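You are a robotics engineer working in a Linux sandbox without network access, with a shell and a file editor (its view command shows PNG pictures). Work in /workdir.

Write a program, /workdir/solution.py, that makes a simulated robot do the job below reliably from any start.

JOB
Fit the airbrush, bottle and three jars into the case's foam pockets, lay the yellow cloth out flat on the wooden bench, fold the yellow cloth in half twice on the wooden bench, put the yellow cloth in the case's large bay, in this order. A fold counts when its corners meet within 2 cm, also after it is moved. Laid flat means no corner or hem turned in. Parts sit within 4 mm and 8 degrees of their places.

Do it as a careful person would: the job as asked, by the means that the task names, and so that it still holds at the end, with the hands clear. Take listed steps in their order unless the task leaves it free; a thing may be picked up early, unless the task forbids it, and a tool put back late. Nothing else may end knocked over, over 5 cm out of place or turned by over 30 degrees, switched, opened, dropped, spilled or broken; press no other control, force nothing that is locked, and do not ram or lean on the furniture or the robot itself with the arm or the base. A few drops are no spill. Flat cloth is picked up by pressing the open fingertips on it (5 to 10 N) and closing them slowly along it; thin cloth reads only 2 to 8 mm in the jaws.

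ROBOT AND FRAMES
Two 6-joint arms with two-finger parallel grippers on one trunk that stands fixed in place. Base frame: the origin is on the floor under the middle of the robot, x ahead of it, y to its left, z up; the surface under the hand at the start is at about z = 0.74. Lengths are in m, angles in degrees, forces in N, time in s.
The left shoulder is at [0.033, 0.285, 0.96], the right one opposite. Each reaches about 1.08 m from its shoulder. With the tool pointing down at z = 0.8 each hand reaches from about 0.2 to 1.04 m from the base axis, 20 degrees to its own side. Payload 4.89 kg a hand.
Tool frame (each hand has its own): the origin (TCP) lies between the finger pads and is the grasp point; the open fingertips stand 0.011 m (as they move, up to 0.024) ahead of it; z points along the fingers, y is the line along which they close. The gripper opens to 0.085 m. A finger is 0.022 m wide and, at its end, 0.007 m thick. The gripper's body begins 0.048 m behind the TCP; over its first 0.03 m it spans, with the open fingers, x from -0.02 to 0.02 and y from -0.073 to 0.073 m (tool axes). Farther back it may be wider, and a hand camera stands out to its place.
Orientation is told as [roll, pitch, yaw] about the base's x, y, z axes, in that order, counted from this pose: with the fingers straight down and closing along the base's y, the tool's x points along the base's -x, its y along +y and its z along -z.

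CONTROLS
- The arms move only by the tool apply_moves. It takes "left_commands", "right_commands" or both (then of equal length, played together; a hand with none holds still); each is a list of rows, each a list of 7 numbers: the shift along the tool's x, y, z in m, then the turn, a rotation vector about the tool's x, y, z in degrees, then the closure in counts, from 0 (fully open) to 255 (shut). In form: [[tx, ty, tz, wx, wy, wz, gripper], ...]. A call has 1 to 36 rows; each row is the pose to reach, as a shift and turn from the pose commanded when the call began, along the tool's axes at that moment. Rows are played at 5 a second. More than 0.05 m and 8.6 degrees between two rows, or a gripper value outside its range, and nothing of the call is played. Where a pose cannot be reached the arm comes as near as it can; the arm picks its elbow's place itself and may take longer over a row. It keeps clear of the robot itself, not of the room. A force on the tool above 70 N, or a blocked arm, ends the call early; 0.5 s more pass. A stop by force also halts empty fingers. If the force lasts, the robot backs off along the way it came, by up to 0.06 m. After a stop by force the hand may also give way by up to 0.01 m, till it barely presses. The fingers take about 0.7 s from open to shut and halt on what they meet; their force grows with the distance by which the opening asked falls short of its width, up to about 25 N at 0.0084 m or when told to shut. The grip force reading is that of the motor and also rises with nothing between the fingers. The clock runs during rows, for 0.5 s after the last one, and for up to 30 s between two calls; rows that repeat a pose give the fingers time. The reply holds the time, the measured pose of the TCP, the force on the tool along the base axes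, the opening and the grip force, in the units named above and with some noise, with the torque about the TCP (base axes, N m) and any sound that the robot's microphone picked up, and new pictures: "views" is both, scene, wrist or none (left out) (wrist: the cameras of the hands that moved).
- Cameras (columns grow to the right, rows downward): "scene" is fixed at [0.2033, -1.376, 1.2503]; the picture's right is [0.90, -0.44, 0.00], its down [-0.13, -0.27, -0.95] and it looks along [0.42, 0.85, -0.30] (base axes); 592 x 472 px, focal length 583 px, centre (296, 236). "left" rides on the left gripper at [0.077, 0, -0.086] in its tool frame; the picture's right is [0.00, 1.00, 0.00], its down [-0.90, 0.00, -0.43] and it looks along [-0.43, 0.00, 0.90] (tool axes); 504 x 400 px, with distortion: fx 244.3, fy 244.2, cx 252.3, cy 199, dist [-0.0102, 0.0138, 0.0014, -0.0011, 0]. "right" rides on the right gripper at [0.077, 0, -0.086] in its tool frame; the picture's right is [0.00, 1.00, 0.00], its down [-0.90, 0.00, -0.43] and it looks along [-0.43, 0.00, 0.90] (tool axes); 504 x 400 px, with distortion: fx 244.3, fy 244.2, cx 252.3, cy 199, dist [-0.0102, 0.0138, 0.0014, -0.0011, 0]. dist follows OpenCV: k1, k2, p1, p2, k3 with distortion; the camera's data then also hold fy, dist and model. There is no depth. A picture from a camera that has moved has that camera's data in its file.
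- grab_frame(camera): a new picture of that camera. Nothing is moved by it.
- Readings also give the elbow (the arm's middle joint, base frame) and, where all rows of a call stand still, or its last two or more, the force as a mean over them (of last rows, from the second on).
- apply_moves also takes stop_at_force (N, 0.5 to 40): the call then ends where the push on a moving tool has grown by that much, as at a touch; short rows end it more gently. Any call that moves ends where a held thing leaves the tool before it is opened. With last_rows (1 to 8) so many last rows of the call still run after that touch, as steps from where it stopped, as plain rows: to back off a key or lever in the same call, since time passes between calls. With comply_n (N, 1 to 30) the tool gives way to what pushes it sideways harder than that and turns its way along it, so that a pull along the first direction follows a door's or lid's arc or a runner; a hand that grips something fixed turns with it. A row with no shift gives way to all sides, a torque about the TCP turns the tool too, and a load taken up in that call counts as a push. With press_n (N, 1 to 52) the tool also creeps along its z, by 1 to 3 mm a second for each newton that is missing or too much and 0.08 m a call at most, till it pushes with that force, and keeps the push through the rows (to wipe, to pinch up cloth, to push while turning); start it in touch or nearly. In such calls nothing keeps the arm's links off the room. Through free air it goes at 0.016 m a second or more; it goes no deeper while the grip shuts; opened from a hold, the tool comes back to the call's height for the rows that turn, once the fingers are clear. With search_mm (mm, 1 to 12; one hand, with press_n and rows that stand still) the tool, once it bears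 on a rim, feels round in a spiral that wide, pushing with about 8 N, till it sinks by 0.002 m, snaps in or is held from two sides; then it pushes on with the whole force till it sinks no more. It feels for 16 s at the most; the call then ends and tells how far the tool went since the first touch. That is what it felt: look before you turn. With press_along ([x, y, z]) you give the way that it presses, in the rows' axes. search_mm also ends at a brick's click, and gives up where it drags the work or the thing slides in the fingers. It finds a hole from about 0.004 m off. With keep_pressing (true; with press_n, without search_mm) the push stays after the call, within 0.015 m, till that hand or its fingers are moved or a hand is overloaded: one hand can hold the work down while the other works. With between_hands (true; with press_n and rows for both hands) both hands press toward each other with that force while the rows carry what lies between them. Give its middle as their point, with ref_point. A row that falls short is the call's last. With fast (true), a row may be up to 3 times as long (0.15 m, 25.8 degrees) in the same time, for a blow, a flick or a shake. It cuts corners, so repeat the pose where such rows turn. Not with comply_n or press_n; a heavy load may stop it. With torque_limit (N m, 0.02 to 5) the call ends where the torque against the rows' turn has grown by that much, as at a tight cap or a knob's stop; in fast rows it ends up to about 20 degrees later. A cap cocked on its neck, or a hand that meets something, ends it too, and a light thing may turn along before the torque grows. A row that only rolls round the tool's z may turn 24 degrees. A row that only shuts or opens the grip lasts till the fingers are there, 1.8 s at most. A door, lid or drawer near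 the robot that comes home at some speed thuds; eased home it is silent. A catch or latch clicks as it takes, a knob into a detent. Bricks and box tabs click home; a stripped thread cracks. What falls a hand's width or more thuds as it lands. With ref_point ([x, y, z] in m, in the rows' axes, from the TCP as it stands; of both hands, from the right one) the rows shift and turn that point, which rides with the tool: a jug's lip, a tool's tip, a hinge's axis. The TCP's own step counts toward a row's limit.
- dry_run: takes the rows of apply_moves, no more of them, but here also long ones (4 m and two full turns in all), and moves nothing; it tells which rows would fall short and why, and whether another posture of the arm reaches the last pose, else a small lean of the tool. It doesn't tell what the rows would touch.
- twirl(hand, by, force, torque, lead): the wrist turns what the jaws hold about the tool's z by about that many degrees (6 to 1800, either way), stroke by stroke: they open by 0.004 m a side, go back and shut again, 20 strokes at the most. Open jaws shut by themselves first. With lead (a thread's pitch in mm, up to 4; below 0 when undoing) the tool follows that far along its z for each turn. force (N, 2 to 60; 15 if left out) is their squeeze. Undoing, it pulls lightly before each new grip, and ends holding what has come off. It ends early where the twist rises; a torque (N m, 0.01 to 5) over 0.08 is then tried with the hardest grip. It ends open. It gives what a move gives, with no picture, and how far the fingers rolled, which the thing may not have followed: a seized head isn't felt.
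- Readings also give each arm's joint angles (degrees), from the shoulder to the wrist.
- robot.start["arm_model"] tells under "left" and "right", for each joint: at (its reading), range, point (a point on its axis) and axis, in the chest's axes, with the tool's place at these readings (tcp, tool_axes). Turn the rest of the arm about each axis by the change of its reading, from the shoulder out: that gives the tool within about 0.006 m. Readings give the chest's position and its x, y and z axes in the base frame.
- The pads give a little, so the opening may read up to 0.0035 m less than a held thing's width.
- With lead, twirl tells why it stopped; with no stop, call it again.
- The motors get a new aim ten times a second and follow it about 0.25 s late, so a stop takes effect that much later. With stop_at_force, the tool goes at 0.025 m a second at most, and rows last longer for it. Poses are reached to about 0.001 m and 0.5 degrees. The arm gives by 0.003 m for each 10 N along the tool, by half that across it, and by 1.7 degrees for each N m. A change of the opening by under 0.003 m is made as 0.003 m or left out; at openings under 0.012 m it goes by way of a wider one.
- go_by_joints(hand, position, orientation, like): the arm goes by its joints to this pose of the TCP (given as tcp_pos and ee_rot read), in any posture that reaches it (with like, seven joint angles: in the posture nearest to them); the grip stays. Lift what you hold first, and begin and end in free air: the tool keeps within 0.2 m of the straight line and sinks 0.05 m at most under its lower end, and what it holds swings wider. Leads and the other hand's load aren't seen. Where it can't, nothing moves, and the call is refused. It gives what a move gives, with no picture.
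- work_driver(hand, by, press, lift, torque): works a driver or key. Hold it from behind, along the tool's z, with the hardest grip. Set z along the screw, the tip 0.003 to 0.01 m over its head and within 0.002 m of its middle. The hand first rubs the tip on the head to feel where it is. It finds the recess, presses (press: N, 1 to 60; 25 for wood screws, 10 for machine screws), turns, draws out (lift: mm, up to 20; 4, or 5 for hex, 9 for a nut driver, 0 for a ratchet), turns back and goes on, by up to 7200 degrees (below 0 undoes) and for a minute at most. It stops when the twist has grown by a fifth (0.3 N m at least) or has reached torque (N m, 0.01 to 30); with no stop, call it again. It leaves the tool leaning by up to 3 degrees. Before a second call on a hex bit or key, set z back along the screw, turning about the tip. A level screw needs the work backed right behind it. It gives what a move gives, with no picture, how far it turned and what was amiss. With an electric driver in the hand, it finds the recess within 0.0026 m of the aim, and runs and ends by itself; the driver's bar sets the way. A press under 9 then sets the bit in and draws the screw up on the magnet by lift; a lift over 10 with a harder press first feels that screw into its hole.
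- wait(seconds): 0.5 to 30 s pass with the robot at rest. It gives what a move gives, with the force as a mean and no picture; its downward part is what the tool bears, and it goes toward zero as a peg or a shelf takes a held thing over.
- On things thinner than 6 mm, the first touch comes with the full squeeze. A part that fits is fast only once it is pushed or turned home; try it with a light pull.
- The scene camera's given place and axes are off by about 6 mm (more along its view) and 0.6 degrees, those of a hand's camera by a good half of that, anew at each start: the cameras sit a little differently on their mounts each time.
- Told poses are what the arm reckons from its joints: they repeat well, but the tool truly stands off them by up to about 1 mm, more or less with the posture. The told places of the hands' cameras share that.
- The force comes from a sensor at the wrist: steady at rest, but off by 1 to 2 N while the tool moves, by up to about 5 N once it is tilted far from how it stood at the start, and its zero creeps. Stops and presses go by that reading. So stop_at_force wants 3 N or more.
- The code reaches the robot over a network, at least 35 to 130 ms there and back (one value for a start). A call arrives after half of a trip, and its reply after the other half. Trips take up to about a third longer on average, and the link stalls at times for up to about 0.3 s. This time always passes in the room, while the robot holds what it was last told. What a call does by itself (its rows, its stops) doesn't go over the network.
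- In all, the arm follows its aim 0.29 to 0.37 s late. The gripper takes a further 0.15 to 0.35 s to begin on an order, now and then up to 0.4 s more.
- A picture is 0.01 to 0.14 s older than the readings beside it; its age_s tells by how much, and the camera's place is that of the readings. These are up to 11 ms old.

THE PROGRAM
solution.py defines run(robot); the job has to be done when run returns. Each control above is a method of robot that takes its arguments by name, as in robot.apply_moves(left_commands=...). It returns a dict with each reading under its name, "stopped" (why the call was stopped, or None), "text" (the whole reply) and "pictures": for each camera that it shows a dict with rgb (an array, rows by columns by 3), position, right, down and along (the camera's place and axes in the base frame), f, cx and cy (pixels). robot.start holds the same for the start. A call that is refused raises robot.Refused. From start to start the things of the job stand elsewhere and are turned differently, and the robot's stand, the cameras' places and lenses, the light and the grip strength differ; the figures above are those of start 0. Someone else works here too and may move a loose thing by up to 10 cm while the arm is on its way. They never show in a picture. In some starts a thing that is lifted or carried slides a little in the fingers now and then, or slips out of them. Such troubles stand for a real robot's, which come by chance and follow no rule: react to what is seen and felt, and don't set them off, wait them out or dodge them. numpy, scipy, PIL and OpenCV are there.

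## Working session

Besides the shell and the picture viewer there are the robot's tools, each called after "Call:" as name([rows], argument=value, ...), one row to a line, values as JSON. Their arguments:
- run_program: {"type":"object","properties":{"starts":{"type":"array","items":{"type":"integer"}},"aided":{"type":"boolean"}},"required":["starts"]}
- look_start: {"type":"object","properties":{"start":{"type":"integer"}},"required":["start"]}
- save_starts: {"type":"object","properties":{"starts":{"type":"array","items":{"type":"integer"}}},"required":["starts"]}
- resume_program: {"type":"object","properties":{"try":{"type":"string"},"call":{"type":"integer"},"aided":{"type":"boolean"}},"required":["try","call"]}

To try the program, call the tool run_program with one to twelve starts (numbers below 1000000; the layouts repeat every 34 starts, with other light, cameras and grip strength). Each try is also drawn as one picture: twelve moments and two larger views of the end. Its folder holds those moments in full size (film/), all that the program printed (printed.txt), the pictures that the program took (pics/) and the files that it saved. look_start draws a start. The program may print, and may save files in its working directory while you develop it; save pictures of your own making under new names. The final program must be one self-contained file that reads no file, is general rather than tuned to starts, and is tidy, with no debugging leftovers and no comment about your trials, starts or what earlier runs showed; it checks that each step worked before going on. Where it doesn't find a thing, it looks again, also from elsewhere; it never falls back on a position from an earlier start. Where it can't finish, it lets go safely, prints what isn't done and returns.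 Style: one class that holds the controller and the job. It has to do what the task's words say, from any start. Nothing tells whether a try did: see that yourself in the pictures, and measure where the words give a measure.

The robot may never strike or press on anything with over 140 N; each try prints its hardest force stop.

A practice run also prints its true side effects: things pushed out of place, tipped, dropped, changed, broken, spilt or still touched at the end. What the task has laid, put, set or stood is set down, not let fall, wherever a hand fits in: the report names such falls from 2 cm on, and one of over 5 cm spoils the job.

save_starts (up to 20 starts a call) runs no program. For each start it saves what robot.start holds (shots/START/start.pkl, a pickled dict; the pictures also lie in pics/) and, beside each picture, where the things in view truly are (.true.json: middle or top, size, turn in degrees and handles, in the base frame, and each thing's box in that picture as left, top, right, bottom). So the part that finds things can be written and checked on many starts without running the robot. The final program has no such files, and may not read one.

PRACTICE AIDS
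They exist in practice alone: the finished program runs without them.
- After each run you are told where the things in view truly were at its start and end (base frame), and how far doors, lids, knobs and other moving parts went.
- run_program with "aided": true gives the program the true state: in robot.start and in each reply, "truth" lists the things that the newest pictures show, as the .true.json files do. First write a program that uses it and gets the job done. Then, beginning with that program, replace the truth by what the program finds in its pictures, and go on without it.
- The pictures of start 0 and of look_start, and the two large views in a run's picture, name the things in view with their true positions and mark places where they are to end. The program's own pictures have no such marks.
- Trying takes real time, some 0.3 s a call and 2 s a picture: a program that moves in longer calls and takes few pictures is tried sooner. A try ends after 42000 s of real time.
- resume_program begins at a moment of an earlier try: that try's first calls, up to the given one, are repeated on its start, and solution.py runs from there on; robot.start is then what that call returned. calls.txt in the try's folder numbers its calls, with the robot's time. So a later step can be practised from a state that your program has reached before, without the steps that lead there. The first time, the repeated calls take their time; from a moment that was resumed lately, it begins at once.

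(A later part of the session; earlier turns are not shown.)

```bash
cd /workdir && cat src/50_pack.py src/60_space.py
```

```text
    # ------------------------------------------------------------------ packing the parts

    def place_of(self, index):
        """A part as it would sit in one of the pockets."""
        kind, place = PLACES[index]
        p, R = placed(self.case, (place, np.eye(3)))
        return Record(kind=kind, p=p, R=R)

    def packed_parts(self):
        return [self.place_of(index) for index in self.packed]

    def stands_empty(self, index, views):
        """Whether a pocket's orange floor shows."""
        place = self.place_of(index)
        floor = at_height(place.p, self.top + POCKET_FLOOR) + (np.linspace(-0.05, 0.05, 21)[:, None] * place.R[:, 0] if index == 0 else 0.007 * RING)
        shares = [sample(tinted(view, "orange") * view.seen, project(view, floor)).mean() for view in views]
        return max(shares) > 0.35

    def sits(self, part, index):
        """Whether a part is where one of the pockets would hold it."""
        place, axis = self.place_of(index), 0 if part.kind is AIRBRUSH else 2
        off = middle_of(part) - middle_of(place)
        return (part.kind is place.kind and norm(off[:2]) < 0.0045 and -0.008 < off[2] < 0.006
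                and degrees_between(part.R[:, axis], place.R[:, axis]) < 7)

    def misfit(self, index, views):
        """The part that lies on a pocket without sitting in it; or None."""
        place = self.place_of(index)
        if place.kind is AIRBRUSH:
            starts = [(place.p + 0.007 * UP, place.R @ turn(toward(way), 9)) for way in range(0, 360, 90)]
            fits = [refine_part(AIRBRUSH, views, *start) for start in [(place.p, place.R)] + starts]
            part = max(fits, key=lambda fit: fit.score + 0.04 * (fit is fits[0]))
            if part.score > 0.55:
                return None if self.sits(part, index) else self.grounded(part, views)
        near = lambda p: outside(part_box(place), p) < 0.04
        return next((part for part in self.loose_parts(views, near) if outside(part_box(part), place.p) < 0.015), None)

    def loose_parts(self, views, wanted):
        """The parts that the views show outside the pockets."""
        on_bench = lambda p: self.bench.near < p[0] < self.bench.far and self.bench.right < p[1] < self.bench.left + 0.02 and wanted(p)
        on_foam = lambda p: outside(case_boxes(self.case)[1], p) < 0.02 and wanted(p)
        found = [Record(**{**vars(part), "kind": JAR}) for model, where, least in ((JAR_ON_FOAM, on_foam, 0.7), (JAR_ON_HEAD, on_bench, 0.6))
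                 for part in find_parts(model, views, self.top, where) if part.score > least]
        found = distinct(found + [part for kind in KINDS for part in find_parts(kind, views, self.top, on_bench)])
        doubtful = lambda part: part.score < 0.7 and any(outside(part_box(other), middle_of(part)) < 0.008 for other in self.packed_parts())
        return [self.grounded(part, views) for part in found
                if not doubtful(part) and not any(self.sits(part, index) for index in range(len(PLACES)))]

    def ground(self, points, margin=0.0):
        """The height of what things rest on at the points."""
        under = [box for name, box in self.boxes.items() if name == "board"] + case_boxes(self.case)[:2]
        return np.max([np.where(outside(box, points) < margin, box.top, self.top) for box in under], axis=0)

    def grounded(self, part, views):
        """A part as it was found, put on what it rests on where it is about there; steady if it lies true on that."""
        kind, p, R = part.kind, part.p, part.R
        flat = kind is AIRBRUSH or lying(part)
        feet = p + np.array([[-0.04, 0, 0], [0.02, 0, 0]]) @ R.T if kind is AIRBRUSH else middle_of(part)[None]
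        ground, tilt = self.ground(feet).max(), degrees_between(R[:, 2], UP)
        over = middle_of(part)[2] - ground - (kind.radius if flat else kind.length / 2)
        steady = min(tilt, abs(tilt - 90)) < (20 if kind is AIRBRUSH else 8) and over < 0.005
        if steady:
            R = turn(UP, heading(R[:, 2])) @ turn([0, 1, 0], 90) if lying(part) else turn(UP, heading(R[:, 0]))
            p = middle_of(part) - over * UP - (kind is not AIRBRUSH) * kind.length / 2 * R[:, 2]
        return Record(**{**vars(part), "p": p, "R": R}, views=views, steady=steady and self.ground(feet, -0.004).min() == ground)

    def search_parts(self, round_number):
        """Looks for the loose parts all over the bench; later rounds also look from nearer by and into the case."""
        views = self.survey()
        if self.case is None:
            raise Trouble("the case isn't to be seen")
        self.packed = {index for index in range(len(PLACES)) if not self.stands_empty(index, views)}
        if round_number:
            shift = 0.04 * (round_number % 3 - 1)
            views = self.sweep([(x + shift, left, left - 0.5) for x, left in itertools.product((0.36, 0.5, 0.64, 0.78), (0.5, 0.25))], 0.22)
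        self.parts = self.loose_parts(views, lambda p: round_number > 0 or outside(self.boxes["case"], p) > 0)

    def inspect(self, point):
        """Looks closely at a place and notes the parts round it; gives those."""
        top = max([box.top for box in map(part_box, self.parts) if outside(box, point) < 0.02], default=self.top)
        views = self.close_up(point, max(top + 0.065, self.top + 0.13))
        found = self.loose_parts(views, lambda p: norm((p - point)[:2]) < 0.13)
        self.parts = distinct(found + [part for part in self.parts if norm((middle_of(part) - point)[:2]) > 0.05])
        return [part for part in found if any(part is kept for kept in self.parts)]

    def obstacles(self, but):
        """Boxes for all that fingers must keep off, but for one part."""
        parts = [part for part in self.parts if part is not but] + self.packed_parts()
        at_home = but.kind is AIRBRUSH and norm((but.p - self.place_of(0).p)[:2]) < 0.008
        return ([box for name, box in self.boxes.items() if name == "board"] + [part_box(part) for part in parts],
                [] if at_home else case_boxes(self.case))

    def hand_room(self, hand, pose, opening, boxes):
        """Clearance of an arm and its fingers; height over a thing counts fourfold."""
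        gap = min(self.room(hand, *pose), self.apart(self.others_parked({hand: pose})))
        points = pose[0] + finger_points(opening) @ pose[1].T
        return min(gap, 4 * (points[:, 2].min() - self.top),
                   *(np.maximum(outside(box, points), 4 * (points[:, 2] - box.top)).min() for box in boxes))

    def bare(self, points):
        """How far points are from anything but bare wood."""
        return sample(self.bench.bare, ((np.asarray(points) - self.bench.grid[0, 0])[..., 1::-1]) / MAP_STEP)

    def grips_on(self, part):
        """Ways to take a part, the best first: the hand, its pose, the part's pose with it, and the fingers' slant to the part."""
        kind, axis = part.kind, part.R[:, 2]
        if kind is AIRBRUSH:
            choices = [(part.R, 0, behind, flip, 0) for behind in (0.0048, 0.0025) for flip in (0, 180)]
        elif lying(part):
            R = turn(UP, heading(axis)) @ turn([0, 1, 0], degrees_between(axis, UP))
            choices = [(R @ turn(UP, roll), slant, kind.radius * share, flip, min(abs(slant - 45), 25) + 2 * abs(roll))
                       for slant, share, flip, roll in itertools.product((45, 35, 55, 65, 90, 110), (0.5, 0.2), (0, 180), (0, 18, -18))]
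            choices += [(R @ turn(UP, roll), 90, 0.003, flip, 80) for roll in (0, 15, -15, 30, -30) for flip in (90, -90) if kind is JAR]
        elif axis[2] < 0:
            choices = [(turn(UP, yaw) @ turn([0, 1, 0], 180), slant, kind.radius * share, flip, abs(slant - 135))
                       for yaw, slant, share, flip in itertools.product(range(0, 360, 30), (135, 150), (0.4, 0.1), (0, 180))]
        else:
            R = turn(np.cross(UP, axis), degrees_between(axis, UP)) if axis[2] < 0.99 else np.eye(3)
            choices = [(R @ turn(UP, yaw), 0, 0.0, 0, 0) for yaw in range(0, 360, 15)]
            choices += [(R @ turn(UP, yaw), 25, 0.002, flip, 60) for yaw in range(0, 360, 30) for flip in (0, 180)]
        boxes, found = sum(self.obstacles(part), []), []
        for hand, (R, slant, behind, flip, cost) in itertools.product(HANDS, choices):
            axes = R @ turn([0, 1, 0], -slant) @ tool(yaw=flip)
            width, place = (kind.length, kind.length / 2 * UP) if flip % 180 else (2 * kind.radius, kind.grip_at)
            grip = backed((part.p + part.R @ place, axes), finger_reach(width) - behind)
            if self.room(hand, *grip) < -0.004:
                continue
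            gap = min(self.hand_room(hand, backed(grip, back), width + 0.016, boxes) for back in (0, 0.035, 0.07))
            if gap > -0.004:
                roll = abs(self.posture(hand, *grip).joints[5])
                merit = min(gap, 0.009) + 0.6 * behind - 1e-4 * cost - 1e-5 * roll
                found.append((merit, Record(hand=hand, pose=grip, held=relative(grip, (part.p, R)), slant=slant, gap=gap, width=width)))
        found = [grip for _, grip in sorted(found, key=lambda entry: -entry[0])]
        return [grip for grip in found if grip.gap > 0.003] or found

    @staticmethod
    def tool_for(held, pose):
        """The tool's pose that puts what it holds at a pose."""
        R = pose[1] @ held[1].T
        return pose[0] - R @ held[0], R

    def carry_way(self, kind, start, end):
        """Waypoints that carry a part just clear of what lies between two poses."""
        line = np.linspace(start[0], end[0], 20)
        boxes = [*self.boxes.values(), *([self.heap] if self.heap else []), *map(part_box, self.parts + self.packed_parts())]
        tops = [box.top for box in boxes if outside(box, line).min() < max(0.07, 0.7 * kind.length) and outside(box, start[0]) > -0.1]
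        height = max(max(tops, default=self.top) + 0.015 + kind.hang, start[0][2] + 0.025, end[0][2] + 0.04)
        return [(at_height(p, height), R) for p, R in (start, end)]

    def can_carry(self, kind, hand, start, end):
        way = [start] + self.carry_way(kind, start, end)
        legs = self.between(hand, way[1], way[2])[0]
        rows = {hand: [legs(t) for t in np.linspace(0, 1, 12)], OTHER[hand]: [self.park(OTHER[hand])] * 12}
        return self.leeway(rows) > 0.004

    def pocket_for(self, part, grips):
        """A grip and an empty pocket that the part can go to straight away, with its turn there; or None."""
        kind = part.kind
        if lying(part) or not part.steady:
            return None
        yaws = (0,) if kind is AIRBRUSH else (0, 180, 20, -20, 160, -160)
        for grip, index, yaw in itertools.product(grips, range(len(PLACES)), yaws):
            if PLACES[index][0] is kind and index not in self.packed and not grip.slant:
                place = self.place_of(index)
                end = self.tool_for(grip.held, (place.p, place.R @ turn(UP, yaw)))
                if (self.hand_room(grip.hand, end, grip.width + 0.012, self.obstacles(part)[0]) > 0.004
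                        and self.room(grip.hand, *lifted(end, 0.12), margin=6.0) > 0.01 and self.can_carry(kind, grip.hand, grip.pose, end)):
                    return grip, index, yaw
        return None

    def spot_for(self, part, grips):
        """A grip, and the part's pose on bare wood that both hands reach: standing if it can be stood. Or None."""
        kind, grid = part.kind, self.bench_grid(0.02)
        grid = grid[self.within_reach("left", grid, 0.36, 0.86) & self.within_reach("right", grid, 0.36, 0.86)]
        boxes = sum(self.obstacles(part), [])
        for grip in [grip for grip in grips if grip.slant < 90][:5] + [grip for grip in grips if grip.slant >= 90][:5]:
            goals = []
            for yaw in range(0, 360, 30):
                R = turn(UP, yaw) @ turn([0, 1, 0], 90 * (grip.slant >= 90))
                height = kind.radius if kind is AIRBRUSH or grip.slant >= 90 else 0.0
                ends = np.array([-0.065, 0, 0.065])[:, None] * R[:, 0] if kind is AIRBRUSH else np.array([0, kind.length])[:, None] * R[:, 2]
                under = grid[:, None] + np.vstack([ends, -0.06 * (R @ grip.held[1].T)[:, 2]])
                gap = np.min([self.bare(under) + 0.02 * (np.arange(len(ends) + 1) == len(ends))] + [outside(box, under) for box in boxes], axis=(0, 2))
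                merit = np.minimum(gap, 0.075) - 0.03 * np.linalg.norm(grid[:, :2] - [0.55, 0], axis=1) - 0.02 * R[0, 2]
                goals += [(merit[k], (grid[k] + height * UP, R)) for k in np.argsort(-merit)[:24:2] if gap[k] > kind.radius + 0.012]
            for _, goal in sorted(goals, key=lambda entry: -entry[0])[:80]:
                end = self.tool_for(grip.held, goal)
                if (min(self.hand_room(grip.hand, backed(end, back), grip.width + 0.016, boxes) for back in (0, 0.05)) > 0.008
                        and self.can_carry(kind, grip.hand, grip.pose, end)):
                    return grip, goal
        return None

    def take(self, part, grip):
        """Closes the jaws on a part, if it is still where it was."""
        kind, hand, self.held_width = part.kind, grip.hand, grip.width
        self.come({hand: backed(grip.pose, 0.07)}, grip.width + 0.016 + np.clip(2 * grip.gap - 0.012, 0, 0.008))
        view = add_marks(self.look(hand))
        seen = refine_part(part.model, part.views + [view], part.p, part.R)
        if part_scores(part.model, [view], seen.p[None], seen.R)[0] < 0.3:
            raise Trouble(f"the {kind.name} has moved")
        p = grip.pose[0] + (middle_of(seen) - middle_of(part)) * [1, 1, 0]
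        if not self.go(hand, p, speed=0.025, stop_at_force=6) and norm(self.pose(hand)[0] - p) > 0.004:
            self.move({hand: [backed(self.pose(hand), 0.06)]}, speed=0.06)
            raise Trouble(f"the fingers met something on the way to the {kind.name}")
        self.jaws([hand], 0.0, rows=3)
        self.jaws([hand], 0.0)
        if not self.holds(hand):
            self.let_go(hand)
            raise Trouble(f"the jaws missed the {kind.name}")

    def holds(self, hand):
        return -0.007 < self.opening(hand) - self.held_width < 0.004

    def let_go(self, hand):
        self.jaws([hand], max(self.opening(hand), self.held_width) + 0.013, rows=3)
        self.rest()
        self.move({hand: [backed(self.pose(hand), 0.065)]}, speed=0.08)

    def bring(self, hand, kind, end):
        """Carries a held part till the tool is over a pose, and looks."""
        if not self.move({hand: self.carry_way(kind, self.pose(hand), end)}, speed=0.15, turn_speed=36) or not self.holds(hand):
            raise Trouble(f"the {kind.name} was lost on the way")
        return self.look(hand)

    def lower(self, hand, end):
        """Lowers the tool toward a pose, feeling its way over the last stretch; gives how far short it stopped."""
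        if self.move({hand: [(at_height(end[0], self.pose(hand)[0][2]), end[1]), lifted(end, 0.022)]}, speed=0.06, turn_speed=20):
            self.move({hand: [lifted(end, -0.006)]}, speed=0.01, stop_at_force=5)
        return self.pose(hand)[0][2] - end[0][2]

    def set_down(self, part, grip, goal):
        """Sets a held part down on bare wood; False where something is in the way there."""
        end = self.tool_for(grip.held, goal)
        view = self.bring(grip.hand, part.kind, end)
        held = Record(kind=part.kind, p=goal[0] + self.pose(grip.hand)[0] - end[0], R=goal[1])
        hide(view, [body + way for body in part_bodies(held) for way in (0.008 * RING[::6] - 0.005 * UP)])
        pixels = project(view, at_height(goal[0], self.top) + (part.kind.radius + 0.008) * RING)
        seen = sample(view.seen, pixels) > 0.99
        if (sample(tinted(view, "wood") ** 0.3, pixels)[seen] < 0.3).sum() > 4:
            return False
        if self.lower(grip.hand, end) > 0.015:
            return False
        self.let_go(grip.hand)
        self.parts.append(Record(kind=part.kind, p=goal[0], R=goal[1], score=1.0))
        return True

    def fit_in(self, part, grip, index, yaw):
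        """Puts a held part into a pocket; False where it doesn't go in."""
        hand, kind = grip.hand, part.kind
        end = lambda: self.tool_for(grip.held, (self.place_of(index).p, self.case[1] @ turn(UP, yaw)))
        for _ in range(2):
            view = self.bring(hand, kind, end())
            p, R = placed(self.pose(hand), grip.held)
            if not self.check_case([view], [Record(kind=kind, p=p, R=R)]):
                return False
            short = self.lower(hand, end())
            if 0.003 < short < 0.02 and self.holds(hand):
                self.play({hand: [self.pose(hand)] * 3}, press_n=8, search_mm=4)
            if self.pose(hand)[0][2] - end()[0][2] < 0.005 or not self.holds(hand):
                self.let_go(hand)
                return True
        return False

    def check_pockets(self, indices):
        """Looks whether some pockets hold their parts as they should, and takes out a part that sits badly."""
        places = [self.place_of(index) for index in indices]
        views = [add_marks(view) for view in self.close_up(np.mean([place.p for place in places], axis=0), self.top + CLEAR_HEIGHT)]
        if not self.check_case(views):
            raise Trouble("the case has moved")
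        self.packed -= {index for index in indices if self.stands_empty(index, views)}
        for index in self.packed & set(indices):
            part = self.misfit(index, views)
            if part:
                self.packed.discard(index)
                self.advance(part)
                return False
        return self.packed.issuperset(indices)

    def advance(self, part):
        """Takes a part one step on: into its pocket, or else to where it is better to be had. False if it is hemmed in."""
        grips = self.grips_on(part)
        plan = self.pocket_for(part, grips) or self.spot_for(part, grips)
        if not plan:
            return False
        grip, into_pocket = plan[0], len(plan) == 3
        self.take(part, grip)
        self.parts = [other for other in self.parts if other is not part]
        origin = self.pose(grip.hand)
        if not (self.fit_in if into_pocket else self.set_down)(part, *plan):
            self.bring(grip.hand, part.kind, origin)
            self.lower(grip.hand, origin)
            self.let_go(grip.hand)
            raise Trouble(f"the {part.kind.name} couldn't be put where it was to go")
        if into_pocket:
            self.packed.add(plan[1])
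            self.check_pockets([plan[1]])
        return True

    def pack(self):
        """Fits all parts into their pockets."""
        searches, put_off, stale = 0, [], True
        for _ in range(PACK_STEPS):
            missing = [kind for index, (kind, _) in enumerate(PLACES) if index not in self.packed]
            due = [part for kind in missing for part in sorted(self.parts, key=lambda part: -part.score) if part.kind is kind]
            try:
                if stale or (missing and not due):
                    if searches > 4:
                        break
                    searches, stale = searches + 1, False
                    self.search_parts(searches - 1)
                elif not missing:
                    if self.check_pockets(range(len(PLACES))):
                        return
                else:
                    part = min(due, key=lambda part: sum(norm(middle_of(part) - p) < 0.03 for p in put_off) - (part.score == 1))
                    put_off.append(middle_of(part))
                    found = [new for new in self.inspect(put_off[-1]) if new.kind is part.kind and norm((middle_of(new) - put_off[-1])[:2]) < 0.05]
                    if found and self.advance(found[0]):
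                        searches, put_off = 0, []
                    stale = not found and part.score > 0.6
            except Trouble as trouble:
                print("trying again:", trouble)
                self.put_down()
                stale = True
        raise Trouble("not every part is in its pocket")


    # ------------------------------------------------------------------ room on the bench

    def free(self, points, lowest=0.0, edge=True):
        """Level distance of points from the bench's ends and from all that stands higher than so much on it."""
        x, y = points[..., 0], points[..., 1]
        gaps = [self.bench.far - x, self.bench.left - y, y - self.bench.right] + [x - self.bench.near] * edge
        return np.min(gaps + [outside(box, points) for box in self.boxes.values() if box.top > self.top + lowest], axis=0)

    def free_map(self, lowest=0.0, edge=True):
        """The same as free, as a function that is quick for very many points."""
        table = self.free(np.moveaxis(np.mgrid[0:1.3:0.003, -0.9:0.9:0.003], 0, -1), lowest, edge)
        return lambda points: table[tuple(np.moveaxis(np.clip(np.rint((points[..., :2] + [0, 0.9]) / 0.003), 0, np.array(table.shape) - 1).astype(int), -1, 0))]

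    def bench_grid(self, step):
        x, y = np.mgrid[max(self.bench.near, 0.3):1.0:step, -0.45:0.55:step]
        return np.column_stack([x.ravel(), y.ravel(), np.full(x.size, self.top)])

    def within_reach(self, hand, points, nearest=0.33, farthest=0.88):
        span = np.linalg.norm((points - self.arms[hand].base)[..., :2], axis=-1)
        return (span > nearest) & (span < farthest)

    def note_packed(self):
        self.boxes.update({index: part_box(self.place_of(index)) for index in self.packed})

    def push(self, name, away, most, from_bay=False):
        """Slides the board or the case, square to its sides, by so much at the most and not off the bench."""
        box = self.boxes[name]
        axes = turn(UP, box.yaw)
        side = int(np.argmax(np.abs(away @ axes)))
        way = axes[:, side] * np.sign(away @ axes[:, side])
        margins = box.middle[:2] - np.abs(axes[:2, :2]) @ box.half - [self.bench.near, self.bench.right + 0.03]
        distance = min([most] + [margin / -part for margin, part in zip(margins, way) if part < -0.01])
        wall, opening = (axes @ BAY_MIDDLE @ way + BAY_SIZE[side] / 2, 0.04) if from_bay else (-box.half[side], 0.075)
        for hand in sorted(HANDS, key=lambda hand: norm(box.middle - self.arms[hand].base)):
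            for grips in self.grip_choices({hand: (box.middle + (wall - 0.021) * way, np.cross(UP, way))}, opening, uneven=0.009):
                p, R = lifted(grips[hand], 0.0025)
                if distance > 0.008 and self.room(hand, p + (0.01 + distance) * way + 0.1 * UP, R) > 0:
                    self.come({hand: (p + 0.03 * UP, R)}, opening)
                    self.go(hand, p, speed=0.025, stop_at_force=6)
                    start = self.pose(hand)[0]
                    self.shift([hand], (0.01 + distance) * way, speed=0.02, stop_at_force=25)
                    box.middle = box.middle + max((self.pose(hand)[0] - start) @ way - 0.01, 0) * way
                    self.case = at_height(self.boxes["case"].middle, self.top), self.case[1]
                    self.note_packed()
                    self.shift([hand], -0.01 * way, speed=0.05)
                    self.rise([hand])
                    return

    def make_room(self):
        """Widens the space between the board and the case, where the cloth wouldn't lie free in it."""
        self.note_packed()
        self.case_from = self.boxes["case"].middle
        grips = self.abreast(np.array([0.55, 0.0, self.top + 0.3]), CLOTH_SIDE - 2 * SIDE_IN)
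        for name, other in (("board", "case"), ("case", "board")):
            lay = self.plan_spread([(grips, 0), (grips, 180)], 0.27)
            lack = ROOM_WANTED - (lay.gap if lay else -0.02)
            if "board" in self.boxes and lack > 0.008:
                here = self.boxes[name].middle
                most = min(3.5 * lack, 0.13) if name == "case" else MOST_SHIFT - norm(here - self.homes[name])
                self.push(name, here - self.boxes[other].middle, most, from_bay=name == "case")
                self.survey()
                self.note_packed()

    def put_case_back(self):
        """Slides the case back, where making room has left it far from its place."""
        for _ in range(3):
            here = self.boxes["case"].middle
            if norm(here - self.homes["case"]) < MOST_SHIFT or norm(here - self.case_from) < 0.015:
                return
            self.push("case", self.case_from - here, norm(here - self.case_from))
            self.check_case(self.close_up(self.case[0], self.top + 0.2))
        raise Trouble("the case isn't back in its place")
```

```bash
cd /workdir && cat tools/brief.py && timeout 300 python3 tools/brief.py 056 | cut -c1-900
```

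```text
"""One line a cloth step."""
import sys,re,glob
run=sys.argv[1]
for d in [f'runs/{run}_start{s}' for s in sys.argv[2:]] or sorted(glob.glob(f'runs/{run}_start*')):
    out=[]
    for l in open(d+'/dev.txt'):
        w=l.split()
        if l.startswith('DRAG'): out.append(w[1][:4]+re.search(r'out (\S+)',l)[1]+('L' if 'lean 22' in l else '')+('1' if 0 else ''))
        elif l.startswith('TUG'): out.append('T'+(w[3]+'/'+w[-1] if w[1]=='True' else 'x'))
        elif l.startswith('DRAW'): out.append('D'+(w[3]+'/'+w[7] if w[1]=='True' else 'x'))
        elif l.startswith('PINCH') and w[2]=='False': out.append('MISS'+w[1])
        elif l.startswith('PINCH scoop'): out.append('scoop')
        elif l.startswith('FELT'): out.append('F'+w[1]+w[3][0]+w[5][0])
        elif l.startswith('PUSH'): out.append('P'+w[1][0])
        elif l.startswith('SHAPE'): out.append(f'#{w[1]}:{w[3]}')
        elif l.startswith('NEAT') and 'True' in l: out.append(f'<{w[1]}{w[4][0]}{w[6][0]}>')
        elif l.startswith('PRINT') and out: out.append('!'+' '.join(w[3:7]))
    print(d[-7:],' '.join(out))
tart102 Pb #57:0.19 open['left', #67:0.42 spre-180L #71:0.90 D95/-133.0 #72:0.93 D1/0.0 #73:0.96 D91/0.0 #74:0.98 D-0/-133.0 #75:1.01 D1/133.0 #76:1.00 <0TF> F0TF #77:1.00 fold-90 #81:0.51 <1TF> F1FF #82:0.52 F1FF #83:0.52 !the cloth's corners weren't #113:0.16 !the cloth has slipped #119:0.23 !the cloth's corners weren't #149:0.16 !time is up')
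tart104 #80:0.19 open['left', #90:0.50 spre-180 #94:0.88 D95/-133.0 #95:0.88 D6/0.0 #96:0.89 T9/85 #97:0.94 D9/133.0 #98:0.92 Tx spre-20 #102:0.90 D161/133.0 #103:0.91 D73/0.0 #104:0.92 T164/76 #105:0.96 D162/0.0 #106:0.95 T-17/55 #107:0.97 Dx spre-180 #111:0.91 D93/133.0 #112:0.93 D7/-133.0 #113:1.00 D9/0.0 #114:0.98 T11/100 #115:0.99 T8/101 #116:1.01 <0TF> F0TF #117:1.01 fold-90 #121:0.54 <1TF> F1TF #122:0.55 scoop #125:0.28 !the cloth's corners weren't #155:0.17 open['left', #165:0.44 spre-180 #169:0.86 D91/-133.0 #170:0.86 D177/0.0 #171:0.85 !time is up')
tart106 #174:0.19 open['left', #188:0.50 spre-180L #192:0.71 spre-180L #196:0.94 D1/0.0 #197:1.00 <0TT> F0FT #198:1.01 F0TT #199:1.01 fold-90 #203:0.52 <1TT> F1TF #204:0.53 scoop #207:0.26 <2TT> F2TF #208:0.26 scoop #212:0.23 #213:0.23 <2TT> F2TF #214:0.23 !3636 17.7 !every part is in
tart107 Pb Pc #67:0.20 open['left', #85:0.51 spre-10 #89:0.86 spre170L #93:0.93 D88/133.0 #94:0.98 <0FT> <0FT> D-1/0.0 #95:0.96 T1/52 #96:1.01 <0TT> F0TT #97:1.02 fold-90 #101:0.52 <1TT> F1TT #102:0.52 scoop #105:0.27 <2TT> F2TT #106:0.27 scoop #110:0.23 #111:0.25 <2TT> F2FT #112:0.26 F2TT #113:0.26 !3853 13.9 Pc
tart109 Pb Pc #85:0.18 open['left', #95:0.50 spre0 #99:0.88 D93/133.0 #100:0.90 D4/0.0 #101:0.98 D94/0.0 #102:0.98 <0FT> <0FT> Tx Tx spre-180L #106:0.86 D7/133.0 #107:0.89 D93/-133.0 #108:0.89 Tx spre-180L #112:0.85 D178/0.0 #113:0.91 Dx Tx Tx spre-180L #117:0.93 D173/-133.0 #118:0.94 D84/133.0 #119:0.97 D171/0.0 #120:0.97 Tx Tx spre-180L #124:0.95 D4/0.0 #125:0.96 D5/-133.0 #126:0.97 T4/94 #127:1.01 <0TT> F0TT #129:1.01 fold-90 #133:0.52 <1TT> F1TT #134:0.52 scoop #137:0.27 <2TT> F2FT #138:0.27 F2TF #139:0.28 !the case isn't where #148:0.28 !the cloth has slipped #150:0.20 open['left', #169:0.46 spre0 #173:0.46 open['left', #187:0.45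 !time is up')
tart110 Pb Pc #71:0.16 open['left', #89:0.53 spre-180 #93:0.63 spre-20 #97:0.93 D161/133.0 #98:0.99 <0TF> F0FF #99:0.99 F0TF #100:1.01 fold-90 #104:0.51 <1TT> F1TF #105:0.52 scoop #108:0.26 <2TT> F2FF #109:0.27 F2FF #110:0.27 open['left', #121:0.41 spre-180 #125:0.81 spre-20 #129:0.99 D159/133.0 #130:1.01 Dx T158/101 #131:1.02 Dx T-20/80 #132:1.02 Dx spre-20 #136:1.00 D161/133.0 #137:1.02 Dx T162/96 #138:1.03 Dx Tx spre-180 #142:0.92 D90/133.0 #143:0.94 D5/-133.0 #144:1.01 D6/133.0 #145:0.99 <0TF> F0FF #146:1.00 F0TF #147:1.00 fold-90 #151:0.52 <1TT> F1TF #152:0.52 scoop #155:0.26 <2TT> F2TT #156:0.27 scoop #160:0.24 #161:0.25 <2TT> F2FT #162:0.27 F2TF #163:0.27 !7752 23.0 !time is up')
tart113 Pb Pc #59:0.20 open['left', #69:0.54 spre-180L #73:0.68 spre-10 #77:0.85 T-166/29 #79:0.88 spre-180L #83:0.92 D6/0.0 #84:0.92 D95/133.0 #85:0.94 T-1/93 #86:0.97 D178/133.0 #87:0.96 Tx spre-180L #91:0.94 D3/0.0 #92:0.99 D93/0.0 #93:1.00 T6/94 #94:1.01 D179/133.0 #95:1.01 T-179/98 #96:1.02 spre-180L #100:0.94 D179/0.0 #101:1.00 <0TF> F0TF #102:1.02 fold-90 #106:0.53 <1TF> F1FF #107:0.53 F1TF #108:0.53 MISSscoop #110:0.51 <1TF> F1FF #111:0.52 F1FF #112:0.52 !the cloth's corners weren't #142:0.17 open['left', #152:0.41 !no free corner of #154:0.44 !time is up')
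tart115 #67:0.20 open['left', #77:0.48 spre-180L #81:0.73 spre170L #86:0.96 D164/0.0 #87:1.00 D74/0.0 #88:1.00 <0TF> F0TF #89:1.00 fold-90 #93:0.51 <1TT> F1TT #94:0.51 scoop #97:0.26 <2TT> F2TT #98:0.26 scoop #102:0.24 #103:0.26 <2TT> F2TT #104:0.25 !2950 15.8
tart117 #67:0.18 open['left', #81:0.45 spre-180L #85:0.83 D2/0.0 #86:0.89 D1/-133.0 #87:0.89 T4/80 #88:0.95 D4/133.0 #89:0.95 Tx spre0 #93:0.92 D6/0.0 #94:0.94 D6/-133.0 #95:0.93 T-173/86 #96:0.96 D8/133.0 #97:0.95 Tx spre-180L #101:0.95 D171/0.0 #102:0.98 D81/133.0 #103:0.99 T-7/101 #104:1.00 T-6/61 #105:0.99 spre-180L #109:0.91 D2/0.0 #110:0.90 D2/-133.0 #111:0.92 D4/133.0 #112:0.93 T4/86 #113:0.95 D95/0.0 #114:0.94 Tx spre0 #118:0.94 D88/0.0 #119:0.94 D177/0.0 #120:0.94 T178/101 #121:0.96 D88/133.0 #122:0.96 Tx open['left', #132:0.51 spre-180L #136:0.85 D177/133.0 #137:0.87 D91/0.0 #138:0.89 D90/-133.0 #139:0.90 spre-180L #143:0.94 D179/0.0 #144:1.01 <0TT> F0TT #146:1.02 fold-90 #150:0.53 <1TF> F1FF #151:0.54 F1FF #152:0.53 open['left', #166:0.53 spre-180L #170:0.91 T171/90 #171:0.96 D179/133.0 #172:0.97 D103/0.0 #173:0.99 D15/0.0 #174:0.99 T14/98 #175:1.00 <0TF> !time is up')
tart119 Pb #83:0.17 open['left', #99:0.47 spre-180L #103:0.91 D90/-133.0 #104:0.92 D-180/133.0 #105:0.95 D3/0.0 #106:0.98 D93/0.0 #107:0.99 T-178/77 #108:1.00 Tx spre-180L #112:0.93 D1/133.0 #113:0.97 D91/-133.0 #114:0.97 T-10/71 #115:0.99 D178/133.0 #116:0.99 T-180/99 #117:1.00 spre-180L #121:0.91 D3/0.0 #122:0.98 D93/-133.0 #123:0.98 T13/80 #124:1.00 T-178/95 #125:1.00 spre0 #129:0.96 D176/0.0 #130:0.98 D87/133.0 #131:0.98 T169/74 #132:0.99 D4/133.0 #133:0.99 T-84/61 #134:1.00 spre0 #138:0.94 D3/-133.0 #139:0.99 D92/133.0 #140:0.99 T6/76 #141:1.00 Tx open['left', #151:0.40 spre-180L #155:0.71 spre-180L #159:0.88 D175/-133.0 #160:0.90 D89/-133.0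 #161:0.92 D2/0.0 #162:0.94 D91/133.0 #163:0.97 D93/0.0 #164:0.96 T-87/61 #165:0.97 Tx spre0 #169:0.99 D85/133.0 #170:0.99 D173/-133.0 #171:1.00 T-6/99 #172:1.00 Tx spre-180L #176:0.99 D90/-133.0 #177:0.99 D2/133.0 #178:0.99 T179/96 #179:1.00 Tx 
tart122 Pb Pc #71:0.19 open['left', #81:0.46 spre0 #85:0.43 open['left', #95:0.52 !no free corner of #97:0.53 open['left', #107:0.51 !no free corner of #109:0.52 open['left', #119:0.49 spre0 #123:0.74 T-179/55 #124:0.93 D1/133.0 #125:0.93 D91/0.0 #126:0.93 T-89/57 #127:0.94 spre0 #131:1.01 <0TT> F0TT #132:1.02 fold-90 #136:0.52 <1TT> F1TT #137:0.53 scoop #140:0.26 <2TT> F2TT #141:0.26 scoop #145:0.23 #146:0.24 <2FT> !time is up')
tart123 Pb Pc #63:0.22 open['left', #81:0.51 spre170L #85:0.78 Tx spre-10 #89:0.89 D82/133.0 #90:0.92 D78/-133.0 #91:0.94 D173/-133.0 #92:0.99 <0FT> <0FT> D174/0.0 #93:0.99 T174/99 #94:1.01 <0FT> <0FT> Tx spre170L #98:0.96 D173/0.0 #99:1.00 <0TT> F0TT #100:1.01 fold-90 #104:0.54 <1TF> F1FF #105:0.53 F1FF #106:0.54 !the cloth's corners weren't #141:0.16 !time is up')
```

```bash
cd /workdir && cat exp/c8.py && cat src/dev.py && cat tools/build.py tools/lib.py
```

```text
import traceback
_neat = neat
def neat(shape, folds, slack):
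    seen, t = _neat(shape, folds, slack), JOB.state()
    good = bool(t) and [np.abs(t.sides - .33).max() < .009 and np.abs(t.diag - .4667).max() < .016, t.pairs.max() < .02, t.spread < .025][folds]
    say('NEAT', folds, round(slack, 2), 'seen', seen, 'true', good)
    return seen
_cat = Dev.corners_are_true
def corners_are_true(s, shape, spines):
    ok = _cat(s, shape, spines); second = getattr(s, 'failed', False); s.failed = not ok and not second; t = s.state()
    good = bool(t) and [np.abs(t.sides - .33).max() < .009, t.pairs.max() < .013, t.spread < .017][len(spines)]
    say('FELT', len(spines), 'second' if second else 'first', ok, 'good', good)
    return ok or (second and good)
Dev.corners_are_true = corners_are_true
def experiment(j):
    global JOB; JOB = j; j.limit = 7800
    j.calibrate()
    try: j.pack()
    except Trouble as t:
        print('pack failed', t); j.put_down()
        for k, part in enumerate(j.parts): j.boxes[f'part{k}'] = part_box(part)
    print('packed', round(j.reading['clock']), round(time.time() - j.t0))
    for k in range(3):
        try:
            if k == 0: j.make_room()
            j.put_cloth_away(); break
        except (SystemError, Trouble): raise
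        except Exception: say(traceback.format_exc()); print('bug'); j.put_down()
    t = j.state(); print('stowed', round(j.reading['clock']), round(time.time() - j.t0), t and mm(t.spread))
    try: j.put_case_back(); j.check_all()
    except Trouble as t: print('check', t)
    j.put_down(); j.travel(j.others_parked({}), brisk=True)

import pickle, time, sys, os, json
LOG = open('dev.txt', 'w', buffering=1)
PK = open('log2.pkl', 'wb')
_print = print
def say(*a): _print(*a, file=LOG)
def print(*a, **k): say('PRINT', *a); _print(*a, **k)
np.set_printoptions(precision=4, suppress=True, linewidth=200)
mm = lambda v: np.round(1000 * np.asarray(v, float), 1)
class Tap:
    def __init__(s, robot, job): s.r, s.j, s.start, s.Refused, s.n = robot, job, robot.start, robot.Refused, 0; s.spent = {}
    def __getattr__(s, name):
        f = getattr(s.r, name)
        def g(**k):
            s.n += 1; t = time.time()
            if t - s.j.t0 > s.j.limit: raise SystemError('real time is up')
            out = f(**k); s.spent[name] = s.spent.get(name, 0) + time.time() - t
            if name == 'grab_frame': s.j.frame = out
            return out
        return g
class Dev(Job):
    def __init__(s, robot):
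        s.log = []; s.t0 = time.time(); s.limit = 1800
        super().__init__(Tap(robot, s))
        s.T = robot.start.get('truth')
    def look(s, camera, tag=''):
        v = super().look(camera)
        s.T = s.frame.get('truth', s.T)
        v.index = len(s.log); tag = tag or ' '.join(sys._getframe(k).f_code.co_name for k in (1, 2, 3) if sys._getframe(k).f_code.co_name[0] != '<')
        tag = tag.replace('look ', '')
        pic = {k: x for k, x in s.frame['pictures'][camera].items() if k != 'rgb'}
        e = dict(cam=camera, tag=tag, pic=pic, truth=s.frame.get('truth'), mount=s.mount[camera], wood=s.wood.get(camera), call=s.robot.n,
                 reading={k: x for k, x in s.reading.items() if k not in ('pictures', 'text', 'arm_model', 'truth')})
        s.log.append(tag); pickle.dump(e, PK); PK.flush()
        say('  look', v.index, camera, tag, 'call', s.robot.n)
        return v
    def play(s, poses, closures=None, **o):
        lee = s.leeway(poses)
        ok = super().play(poses, closures, **o)
        r = s.reading
        say('   [%d %.0f/%.0f]' % (s.robot.n, r['clock'], time.time() - s.t0), ' | '.join(f"{h[0]} {r[h+'_tcp_pos']} {r[h+'_ee_rot']} w={r[h+'_gripper_width']} F={r[h+'_ft_force']}" + (f" T={r[h+'_torque']}" if 'press_n' in o else '') for h in poses), sys._getframe(1).f_code.co_name, sys._getframe(2).f_code.co_name, 'lee %.3f' % lee, (r['stopped'] or '')[:70],
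              *[l[:200] for l in r['text'].split('\n') if 'out of reach' in l or 'sound' in l or 'heard' in l or 'search' in l])
        return ok
    def true(s, name):
        return [o for o in (s.T or []) if o['name'] == name]
    def versus(s, part):
        T = s.true({'jar': 'mixing jar', 'bottle': 'cleaner bottle', 'airbrush': 'airbrush'}[part.kind.name]); m = middle_of(part)
        txt = f'{part.kind.name} {getattr(part,"score",0):.2f} at {m.round(3)} tilt {degrees_between(part.R[:,2],UP):.0f}'
        if T:
            o = min(T, key=lambda o: norm(m - o['centre'])); txt += f' err {mm(m - o["centre"])} true tilt {o["tilt"]}'
        return txt
    def inspect(s, point):
        f = super().inspect(point); say('INSPECT', point.round(3), [s.versus(p) for p in f]); return f
    def search_parts(s, n):
        super().search_parts(n); say('SEARCH', n, [s.versus(p) for p in s.parts])
    def note_case(s, views, guess, *tries):
        ok = super().note_case(views, guess, *tries); T = s.true('airbrush case')
        say('CASE', ok, *([s.case[0], heading(s.case[1][:, 0])] if ok else []), *([mm(s.case[0][:2] - T[0]['centre'][:2]), round(wrap(heading(s.case[1][:, 0]) - T[0]['yaw']), 1)] if T and ok else [])); return ok
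    def take(s, part, grip):
        say('TAKE', s.versus(part), grip.hand, 'slant', grip.slant, 'gap %.3f' % grip.gap); super().take(part, grip); say('TOOK', s.opening(grip.hand))
    def lower(s, hand, pose):
        d = super().lower(hand, pose); say('LOWER', mm(d), s.force(hand)); return d
    def misfit(s, index, views):
        part = super().misfit(index, views); say('SITS', index, part and s.versus(part)); return part
    def stands_empty(s, index, views):
        e = super().stands_empty(index, views)
        if e: say('EMPTY', index)
        return e
    def corners(s):
        c = s.true('yellow cloth')
        return np.array(c[0]['own_corners']) if c and 'own_corners' in c[0] else None
    def state(s):
        """true measures: sides, diagonals, pair gaps, spread"""
        C = s.corners()
        if C is None: return None
        d = lambda i, k: norm(C[i] - C[k]); sides = np.array([d(i, (i + 1) % 4) for i in range(4)]); diag = np.array([d(0, 2), d(1, 3)])
        pairs = min(sides[[0, 2]], sides[[1, 3]], key=max)
        return Record(C=C, sides=sides, diag=diag, pairs=pairs, spread=max(*sides, *diag), open=s.true('yellow cloth')[0].get('lies_open'))
    def tell(s, tag):
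        t = s.state()
        if t: say('TRUE', tag, 'open', t.open, 'sides', mm(t.sides).round(), 'diag', mm(t.diag).round(), 'z', mm(t.C[:, 2] - .74).round(), 'spread %.0f' % (1000 * t.spread), *([mm(t.C - [*t.C.mean(0)[:2], .74]).round().astype(int).tolist()] if t.spread < .08 else []))
    def near(s, hands):
        C = s.corners()
        if C is None: return ''
        out = []
        for h in hands:
            p, R = s.pose(h); k = int(np.linalg.norm(C - p, axis=1).argmin()); out.append(f'{h[0]} c{k} {mm((C[k] - p) @ R).round()} w={mm(s.opening(h))}')
        return ' | '.join(out)
    def see_cloth(s, *a, **k):
        sh = super().see_cloth(*a, **k); b = bounds(sh)
        say('SHAPE', len(s.log) - 1, 'area %.2f sure %.2f' % (sh.area / CLOTH_SIDE ** 2, sh.sure.mean()), 'size', mm(b.size), 'ex %.1f lack %.1f' % (1000 * b.excess, 1000 * b.lack), 'blunt', mm(b.blunt),
            'tips', [(round(t.angle), round(1000 * t.flaw)) for t in tips(sh)])
        say('FREE %.0f' % (1000 * s.free(sh.rim).min())); s.tell('seen'); return sh
    def find_tip(s, holder):
        t = super().find_tip(holder); C = s.corners(); p, R = s.pose(holder)
        say('TIP', holder, 'len %.3f miss %.3f' % (t.length, t.miss), 'grip', mm(t.grip).round(), 'along %.0f' % heading(t.along), *(['true', mm((C[C[:, 2].argmin()] - p) @ R).round(), s.near([holder])] if C is not None else [])); return t
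    def take_tip(s, holder, tip):
        ok = super().take_tip(holder, tip); say('TOOKTIP', ok, [mm(s.opening(h)) for h in HANDS]); return ok
    def stretch(s):
        super().stretch(); say('STRETCH %.3f' % s.span())
    def pinch(s, grips, opening, force=8):
        ok = super().pinch(grips, opening, force); s.look(list(grips)[-1], 'pinched')
        say('PINCH', sys._getframe(1).f_code.co_name, ok, [(h[0], mm(g[0][:2]).round().tolist(), round(heading(g[1][:, 1]))) for h, g in grips.items()], s.near(grips) or ['w=%.1f' % mm(s.opening(h)) for h in grips]); return ok
    def scoop(s, stands, out, layers):
        ok = super().scoop(stands, out, layers); w = ['w=%.1f' % mm(s.opening(h)) for h in stands]
        for h in stands: s.look(h, 'scooped'); s.rel('scooped', h)
        say('PINCH', 'scoop', ok, [(h[0], mm(g[0][:2]).round().tolist()) for h, g in stands.items()], 'out %.0f' % heading(out), *w); return ok
    def rel(s, tag, hand):
        C = s.corners(); p, R = s.pose(hand)
        if C is not None: say('REL', tag, hand, 'w', mm(s.opening(hand)), mm((C - p) @ R).round().tolist(), 'spread %.0f' % (1000 * s.state().spread))
    def pat(s, place, out, slide):
        h = min(HANDS, key=lambda hand: norm(s.pose(hand)[0] - place)); s.rise(HANDS); s.look(h, 'released'); s.tell('released'); super().pat(place, out, slide)
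    def feel(s, hand, foot, *a):
        z = super().feel(hand, foot, *a); s.felt.append(round(1000 * (z - foot[0][2]), 1)); return z
    def corner_is_true(s, corner, a, b, layers):
        s.felt = []; ok = super().corner_is_true(corner, a, b, layers); C = s.corners()
        rel = [] if C is None else [mm([(c - corner) @ a, (c - corner) @ b, c[2] - s.ground(corner)]).round().astype(int).tolist() for c in sorted(C, key=lambda c: norm(at_height(c, 0) - corner))[:layers]]
        say('FEEL', layers, ok, [float(x) for x in s.felt], str(rel).replace(' ', '')); return ok
    def plan_draw(s, apex, out, aside, pulls):
        d = super().plan_draw(apex, out, aside, pulls)
        if len(pulls) > 1: say('APEX', d and (list(d[0]), mm([d[1] @ out, d[1] @ aside])))
        return d
    def plan_stow(s, box, spines, finish):
        plan = super().plan_stow(box, spines, finish)
        if sys._getframe(1).f_code.co_name == 'stow': say('STOW', finish, plan and (list(plan.stands), 'way %.0f out %.0f' % (heading(plan.way), heading(plan.out))))
        return plan
    def drag(s, lay):
        say('DRAG', sys._getframe(1).f_code.co_name, list(lay.hold), 'end', lay.end[:2], 'out %.0f swing %.0f lean %d gap %.3f' % (lay.out, lay.swing, lay.lean, getattr(lay, 'gap', 0)))
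        s.why = sys._getframe(1).f_code.co_name; super().drag(lay)
        if s.why != 'open_out': s.look(list(lay.hold)[0], 'dragged'); s.tell('dragged')
    def carry_to(s, goals):
        ok = super().carry_to(goals)
        if sys._getframe(1).f_code.co_name == 'drag' and s.why == 'fold_once': s.look('scene', 'hanging'); s.tell('hanging')
        return ok
    def land(s, hands, back=0.0):
        super().land(hands, back); s.look(hands[0], 'landed')
    def smooth_out(s, out):
        say('SMOOTH outer_only False'); super().smooth_out(out)
    def tug(s, side, *a):
        m = s.cloth_at; ok = super().tug(side, *a); say('TUG', ok, 'way %.0f led %.0f fault %.0f by %.0f' % (heading(-side.inward), heading(s.led), 1000 * side.fault, 1000 * norm(s.cloth_at - m)), 'place' * bool(a)); return ok
    def draw_flat(s, shape):
        ok = super().draw_flat(shape); d = ok and s.drawn[-1]
        say('DRAW', ok, *(['way %.0f led %.0f' % (heading(d.way), heading(s.led)), 'aside', mm(d.aside @ np.cross(UP, d.way)), 'by', [round(1000 * norm(e.shift)) for e in d.ends], 'F', [s.force(h)[2] for h in HANDS]] if ok else [])); return ok
    def spread(s, corners, shape, depth, *a):
        say('SIDES', [(round(heading(-x.inward)), round(1000 * x.fault)) for x in s.best_sides(shape)], 'try', round(heading(corners['left'].p + corners['right'].p - 2 * shape.middle)), 'lengthwise' * any(a))
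        return super().spread(corners, shape, depth, *a)
    def push(s, name, *a, **k):
        m = s.boxes[name].middle; super().push(name, *a, **k); say('PUSH', name, mm(s.boxes[name].middle - m))
    def cloth(s, cam='scene', tag=''):
        s.look(cam, tag); c = s.true('yellow cloth')[0]
        say('CLOTH', tag, {k: c[k] for k in c if k not in ('name', 'box', 'corners')})
        return np.array(c['own_corners'])
    def save(s):
        say('TIME', round(time.time() - s.t0), {k: round(v) for k, v in s.robot.spent.items()}, 'cpu', round(time.process_time()), 'pictures', len(s.log))
        import resource; say('MEM', resource.getrusage(0).ru_maxrss // 1000)


def run(robot):
    j = Dev(robot)
    try:
        experiment(j)
    except Exception as e:
        import traceback; say(traceback.format_exc()); print('ERR', repr(e)[:120])
    finally:
        j.save()

"""build.py [experiment]: joins src into solution.py"""
import glob,sys
def source(): return ''.join(open(f).read() for f in sorted(glob.glob('/workdir/src/[0-9]*.py')))
if __name__=='__main__':
    s=source()
    if len(sys.argv)>1: s+=open('/workdir/src/dev.py').read()+open(f'/workdir/exp/{sys.argv[1]}.py').read()
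    else: s+='\ndef run(robot):\n    Job(robot).run()\n'
    compile(s,'solution.py','exec'); open('/workdir/solution.py','w').write(s)
import pickle,json,sys,glob,os
sys.path.insert(0,'/workdir/tools')
from mont import mont
import build
exec(build.source())
class Pic(dict):
    def __missing__(s,k):
        if k!='rgb': raise KeyError(k)
        return np.ascontiguousarray(cv2.imread(s['file'])[...,::-1])
def log(run):
    d=f'/workdir/runs/{run}'
    if os.path.exists(d+'/log.pkl'): return woods(pickle.load(open(d+'/log.pkl','rb')))
    f=open(d+'/log2.pkl','rb'); L=[]
    try:
        while 1: L.append(pickle.load(f))
    except EOFError: pass
    files=sorted((x for x in glob.glob(d+'/pics/*.png') if not os.path.basename(x).startswith('000_')),key=lambda x:int(os.path.basename(x).split('_')[0]))
    if not glob.glob(d+'/pics/000_*'): files=files[len(files)-len(L):]
    for e,x in zip(L,files): e['pic']=Pic(e['pic'],file=x); assert e['cam'] in os.path.basename(x)
    L=L[:len(files)]
    W={e['cam']:e['wood'] for e in L if e['wood'] is not None}
    for e in L:
        if e['wood'] is None: e['wood']=W.get(e['cam'])
    return L
def bgr(v,sc=1):
    im=np.ascontiguousarray(v.rgb[...,::-1]); return im if sc==1 else cv2.resize(im,None,fx=sc,fy=sc,interpolation=cv2.INTER_AREA if sc<1 else cv2.INTER_CUBIC)
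def true(e,name): return [o for o in (e['truth'] or []) if o['name']==name]
def corners_on(e,sc=1):
    v=as_view(e['pic']); im=bgr(v,sc); c=true(e,'yellow cloth')
    if c:
        for k,p in enumerate(project(v,c[0]['own_corners'])*sc):
            cv2.circle(im,tuple(map(int,p)),4,(0,0,255),1); cv2.putText(im,str(k),(int(p[0])+5,int(p[1])),0,.4,(255,0,0),1)
    return im
def topview(e,mid,half=.22,res=.001,z=.742,mark=True):
    v=as_view(e['pic']); n=int(2*half/res); u=(np.arange(n)-n/2)*res
    P=np.stack(np.broadcast_arrays(mid[0]-u[:,None],mid[1]-u[None,:],z),-1); px=project(v,P).astype(np.float32)
    im=cv2.remap(bgr(v),px[...,0],px[...,1],cv2.INTER_CUBIC); c=true(e,'yellow cloth')
    if c and mark:
        for k,p in enumerate(c[0]['own_corners']):
            q=(int(n/2-(p[1]-mid[1])/res),int(n/2-(p[0]-mid[0])/res)); cv2.circle(im,q,3,(0,0,255),1); cv2.putText(im,f'{k}:{round((p[2]-.74)*1000)}',(q[0]+4,q[1]-3),0,.35,(255,0,0),1)
    return im
def cloth_top(e,half=.22,res=.0012): return topview(e,true(e,'yellow cloth')[0]['centre'],half,res)
def rect(v,mid,yaw,hx,hy,res,z):
    """top view in a frame: x right, y up"""
    x=np.arange(-hx,hx,res); y=np.arange(hy,-hy,-res); X,Y=np.meshgrid(x,y)
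    P=at_height(mid,z)+X[...,None]*toward(yaw)+Y[...,None]*toward(yaw+90); px=project(v,P).astype(np.float32)
    return cv2.remap(bgr(v),px[...,0],px[...,1],cv2.INTER_CUBIC)
def gamma(im,g=.6): return (255*(im/255.)**g).astype(np.uint8)

def rpose(r,h): return np.array(r[h+'_tcp_pos']),tool(*r[h+'_ee_rot'])
def mounts(s):
    f=f'/workdir/v/mount{s}.pkl'
    if not os.path.exists(f):
        st=pickle.load(open(f'/workdir/shots/{s}/start.pkl','rb')); M={'scene':np.zeros(6)}
        for h in HANDS:
            v=in_tool_axes(as_view(st['pictures'][h]),rpose(st,h)); V=[v]
            if s<12: V+=[Record(**{**vars(v),'rgb':e['pic']['rgb']}) for e in log(f'009_start{s}') if e['cam']==h and e['tag']=='survey']
            M[h],q=mount_error(V); M[h+'q']=q
        pickle.dump(M,open(f,'wb'))
    return pickle.load(open(f,'rb'))
def things(s): return json.load(open(f'/workdir/shots/{s}/pics/000_scene.true.json'))['things']
def cview(e,s):
    v=add_colours(remounted(as_view(e['pic']),mounts(s%34)[e['cam']] if s<24 else np.zeros(6)),e['wood']); h=e['cam']
    if h!='scene':
        p,R=rpose(e['reading'],h); hide(v,[p+b@R.T for b in gripper_bodies(e['reading'][h+'_gripper_width'])])
    return v
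def draw_part(im,v,part,col=(0,255,0),sc=1):
    for c,(P,W) in part_outline(part.kind,part.R.T@(v.origin-part.p)).items():
        for p in (project(v,part.p+P@part.R.T)+.5)*sc-.5: cv2.circle(im,tuple(np.round(np.clip(p,-9,3000)).astype(int).tolist()),0,col,-1)
_add=add_colours
def add_colours(v,wood=None): return _add(v,wood if wood is not None else wood_colour([v],.74))
def woods(L):
    W={}
    for h in HANDS+('scene',):
        V=[e for e in L if e['cam']==h and ('survey' in e['tag'] or 'calib' in e['tag'] or h=='scene')][:3] or [e for e in L if e['cam']==h and e['reading'][h+'_tcp_pos'][2]>1.0][:3]
        if not V: continue
        vs=[as_view(e['pic']) for e in V]
        for v,e in zip(vs,V):
            if h!='scene': p,R=rpose(e['reading'],h); hide(v,[p+b@R.T for b in gripper_bodies(e['reading'][h+'_gripper_width'])])
        W[h]=wood_colour(vs,.74)
    for e in L: e['wood']=W.get(e['cam'])
    return L
def lview(e):
    v=add_colours(remounted(as_view(e['pic']),e.get('mount',np.zeros(6))),e['wood']); h=e['cam']
    if h!='scene':
        p,R=rpose(e['reading'],h); hide(v,[p+b@R.T for b in gripper_bodies(e['reading'][h+'_gripper_width'])])
    return v
def crop(im,c,w,h):
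    im=cv2.copyMakeBorder(im,h,h,w,w,cv2.BORDER_CONSTANT); c=np.clip(np.round(c).astype(int),0,[im.shape[1]-2*w,im.shape[0]-2*h]); return im[c[1]+h//2:c[1]+h//2+h,c[0]+w//2:c[0]+w//2+w]
mm=lambda v:np.round(1000*np.asarray(v,float),1)
def true_part(kind,o):
    c=np.array(o['centre']); return Record(kind=kind,p=c-kind.length/2*UP,R=np.eye(3))
def full_view(e):
    v=remounted(as_view(e['pic']),e['mount']); r=e['reading']
    for h in HANDS:
        p,R=np.array(r[h+'_tcp_pos']),tool(*r[h+'_ee_rot']); hide(v,[p+b@R.T for b in gripper_bodies(r[h+'_gripper_width'])])
    return add_colours(v,e['wood'])
def job(s=0):
    return Job(Record(start=pickle.load(open(f'/workdir/shots/{s}/start.pkl','rb'))))
```

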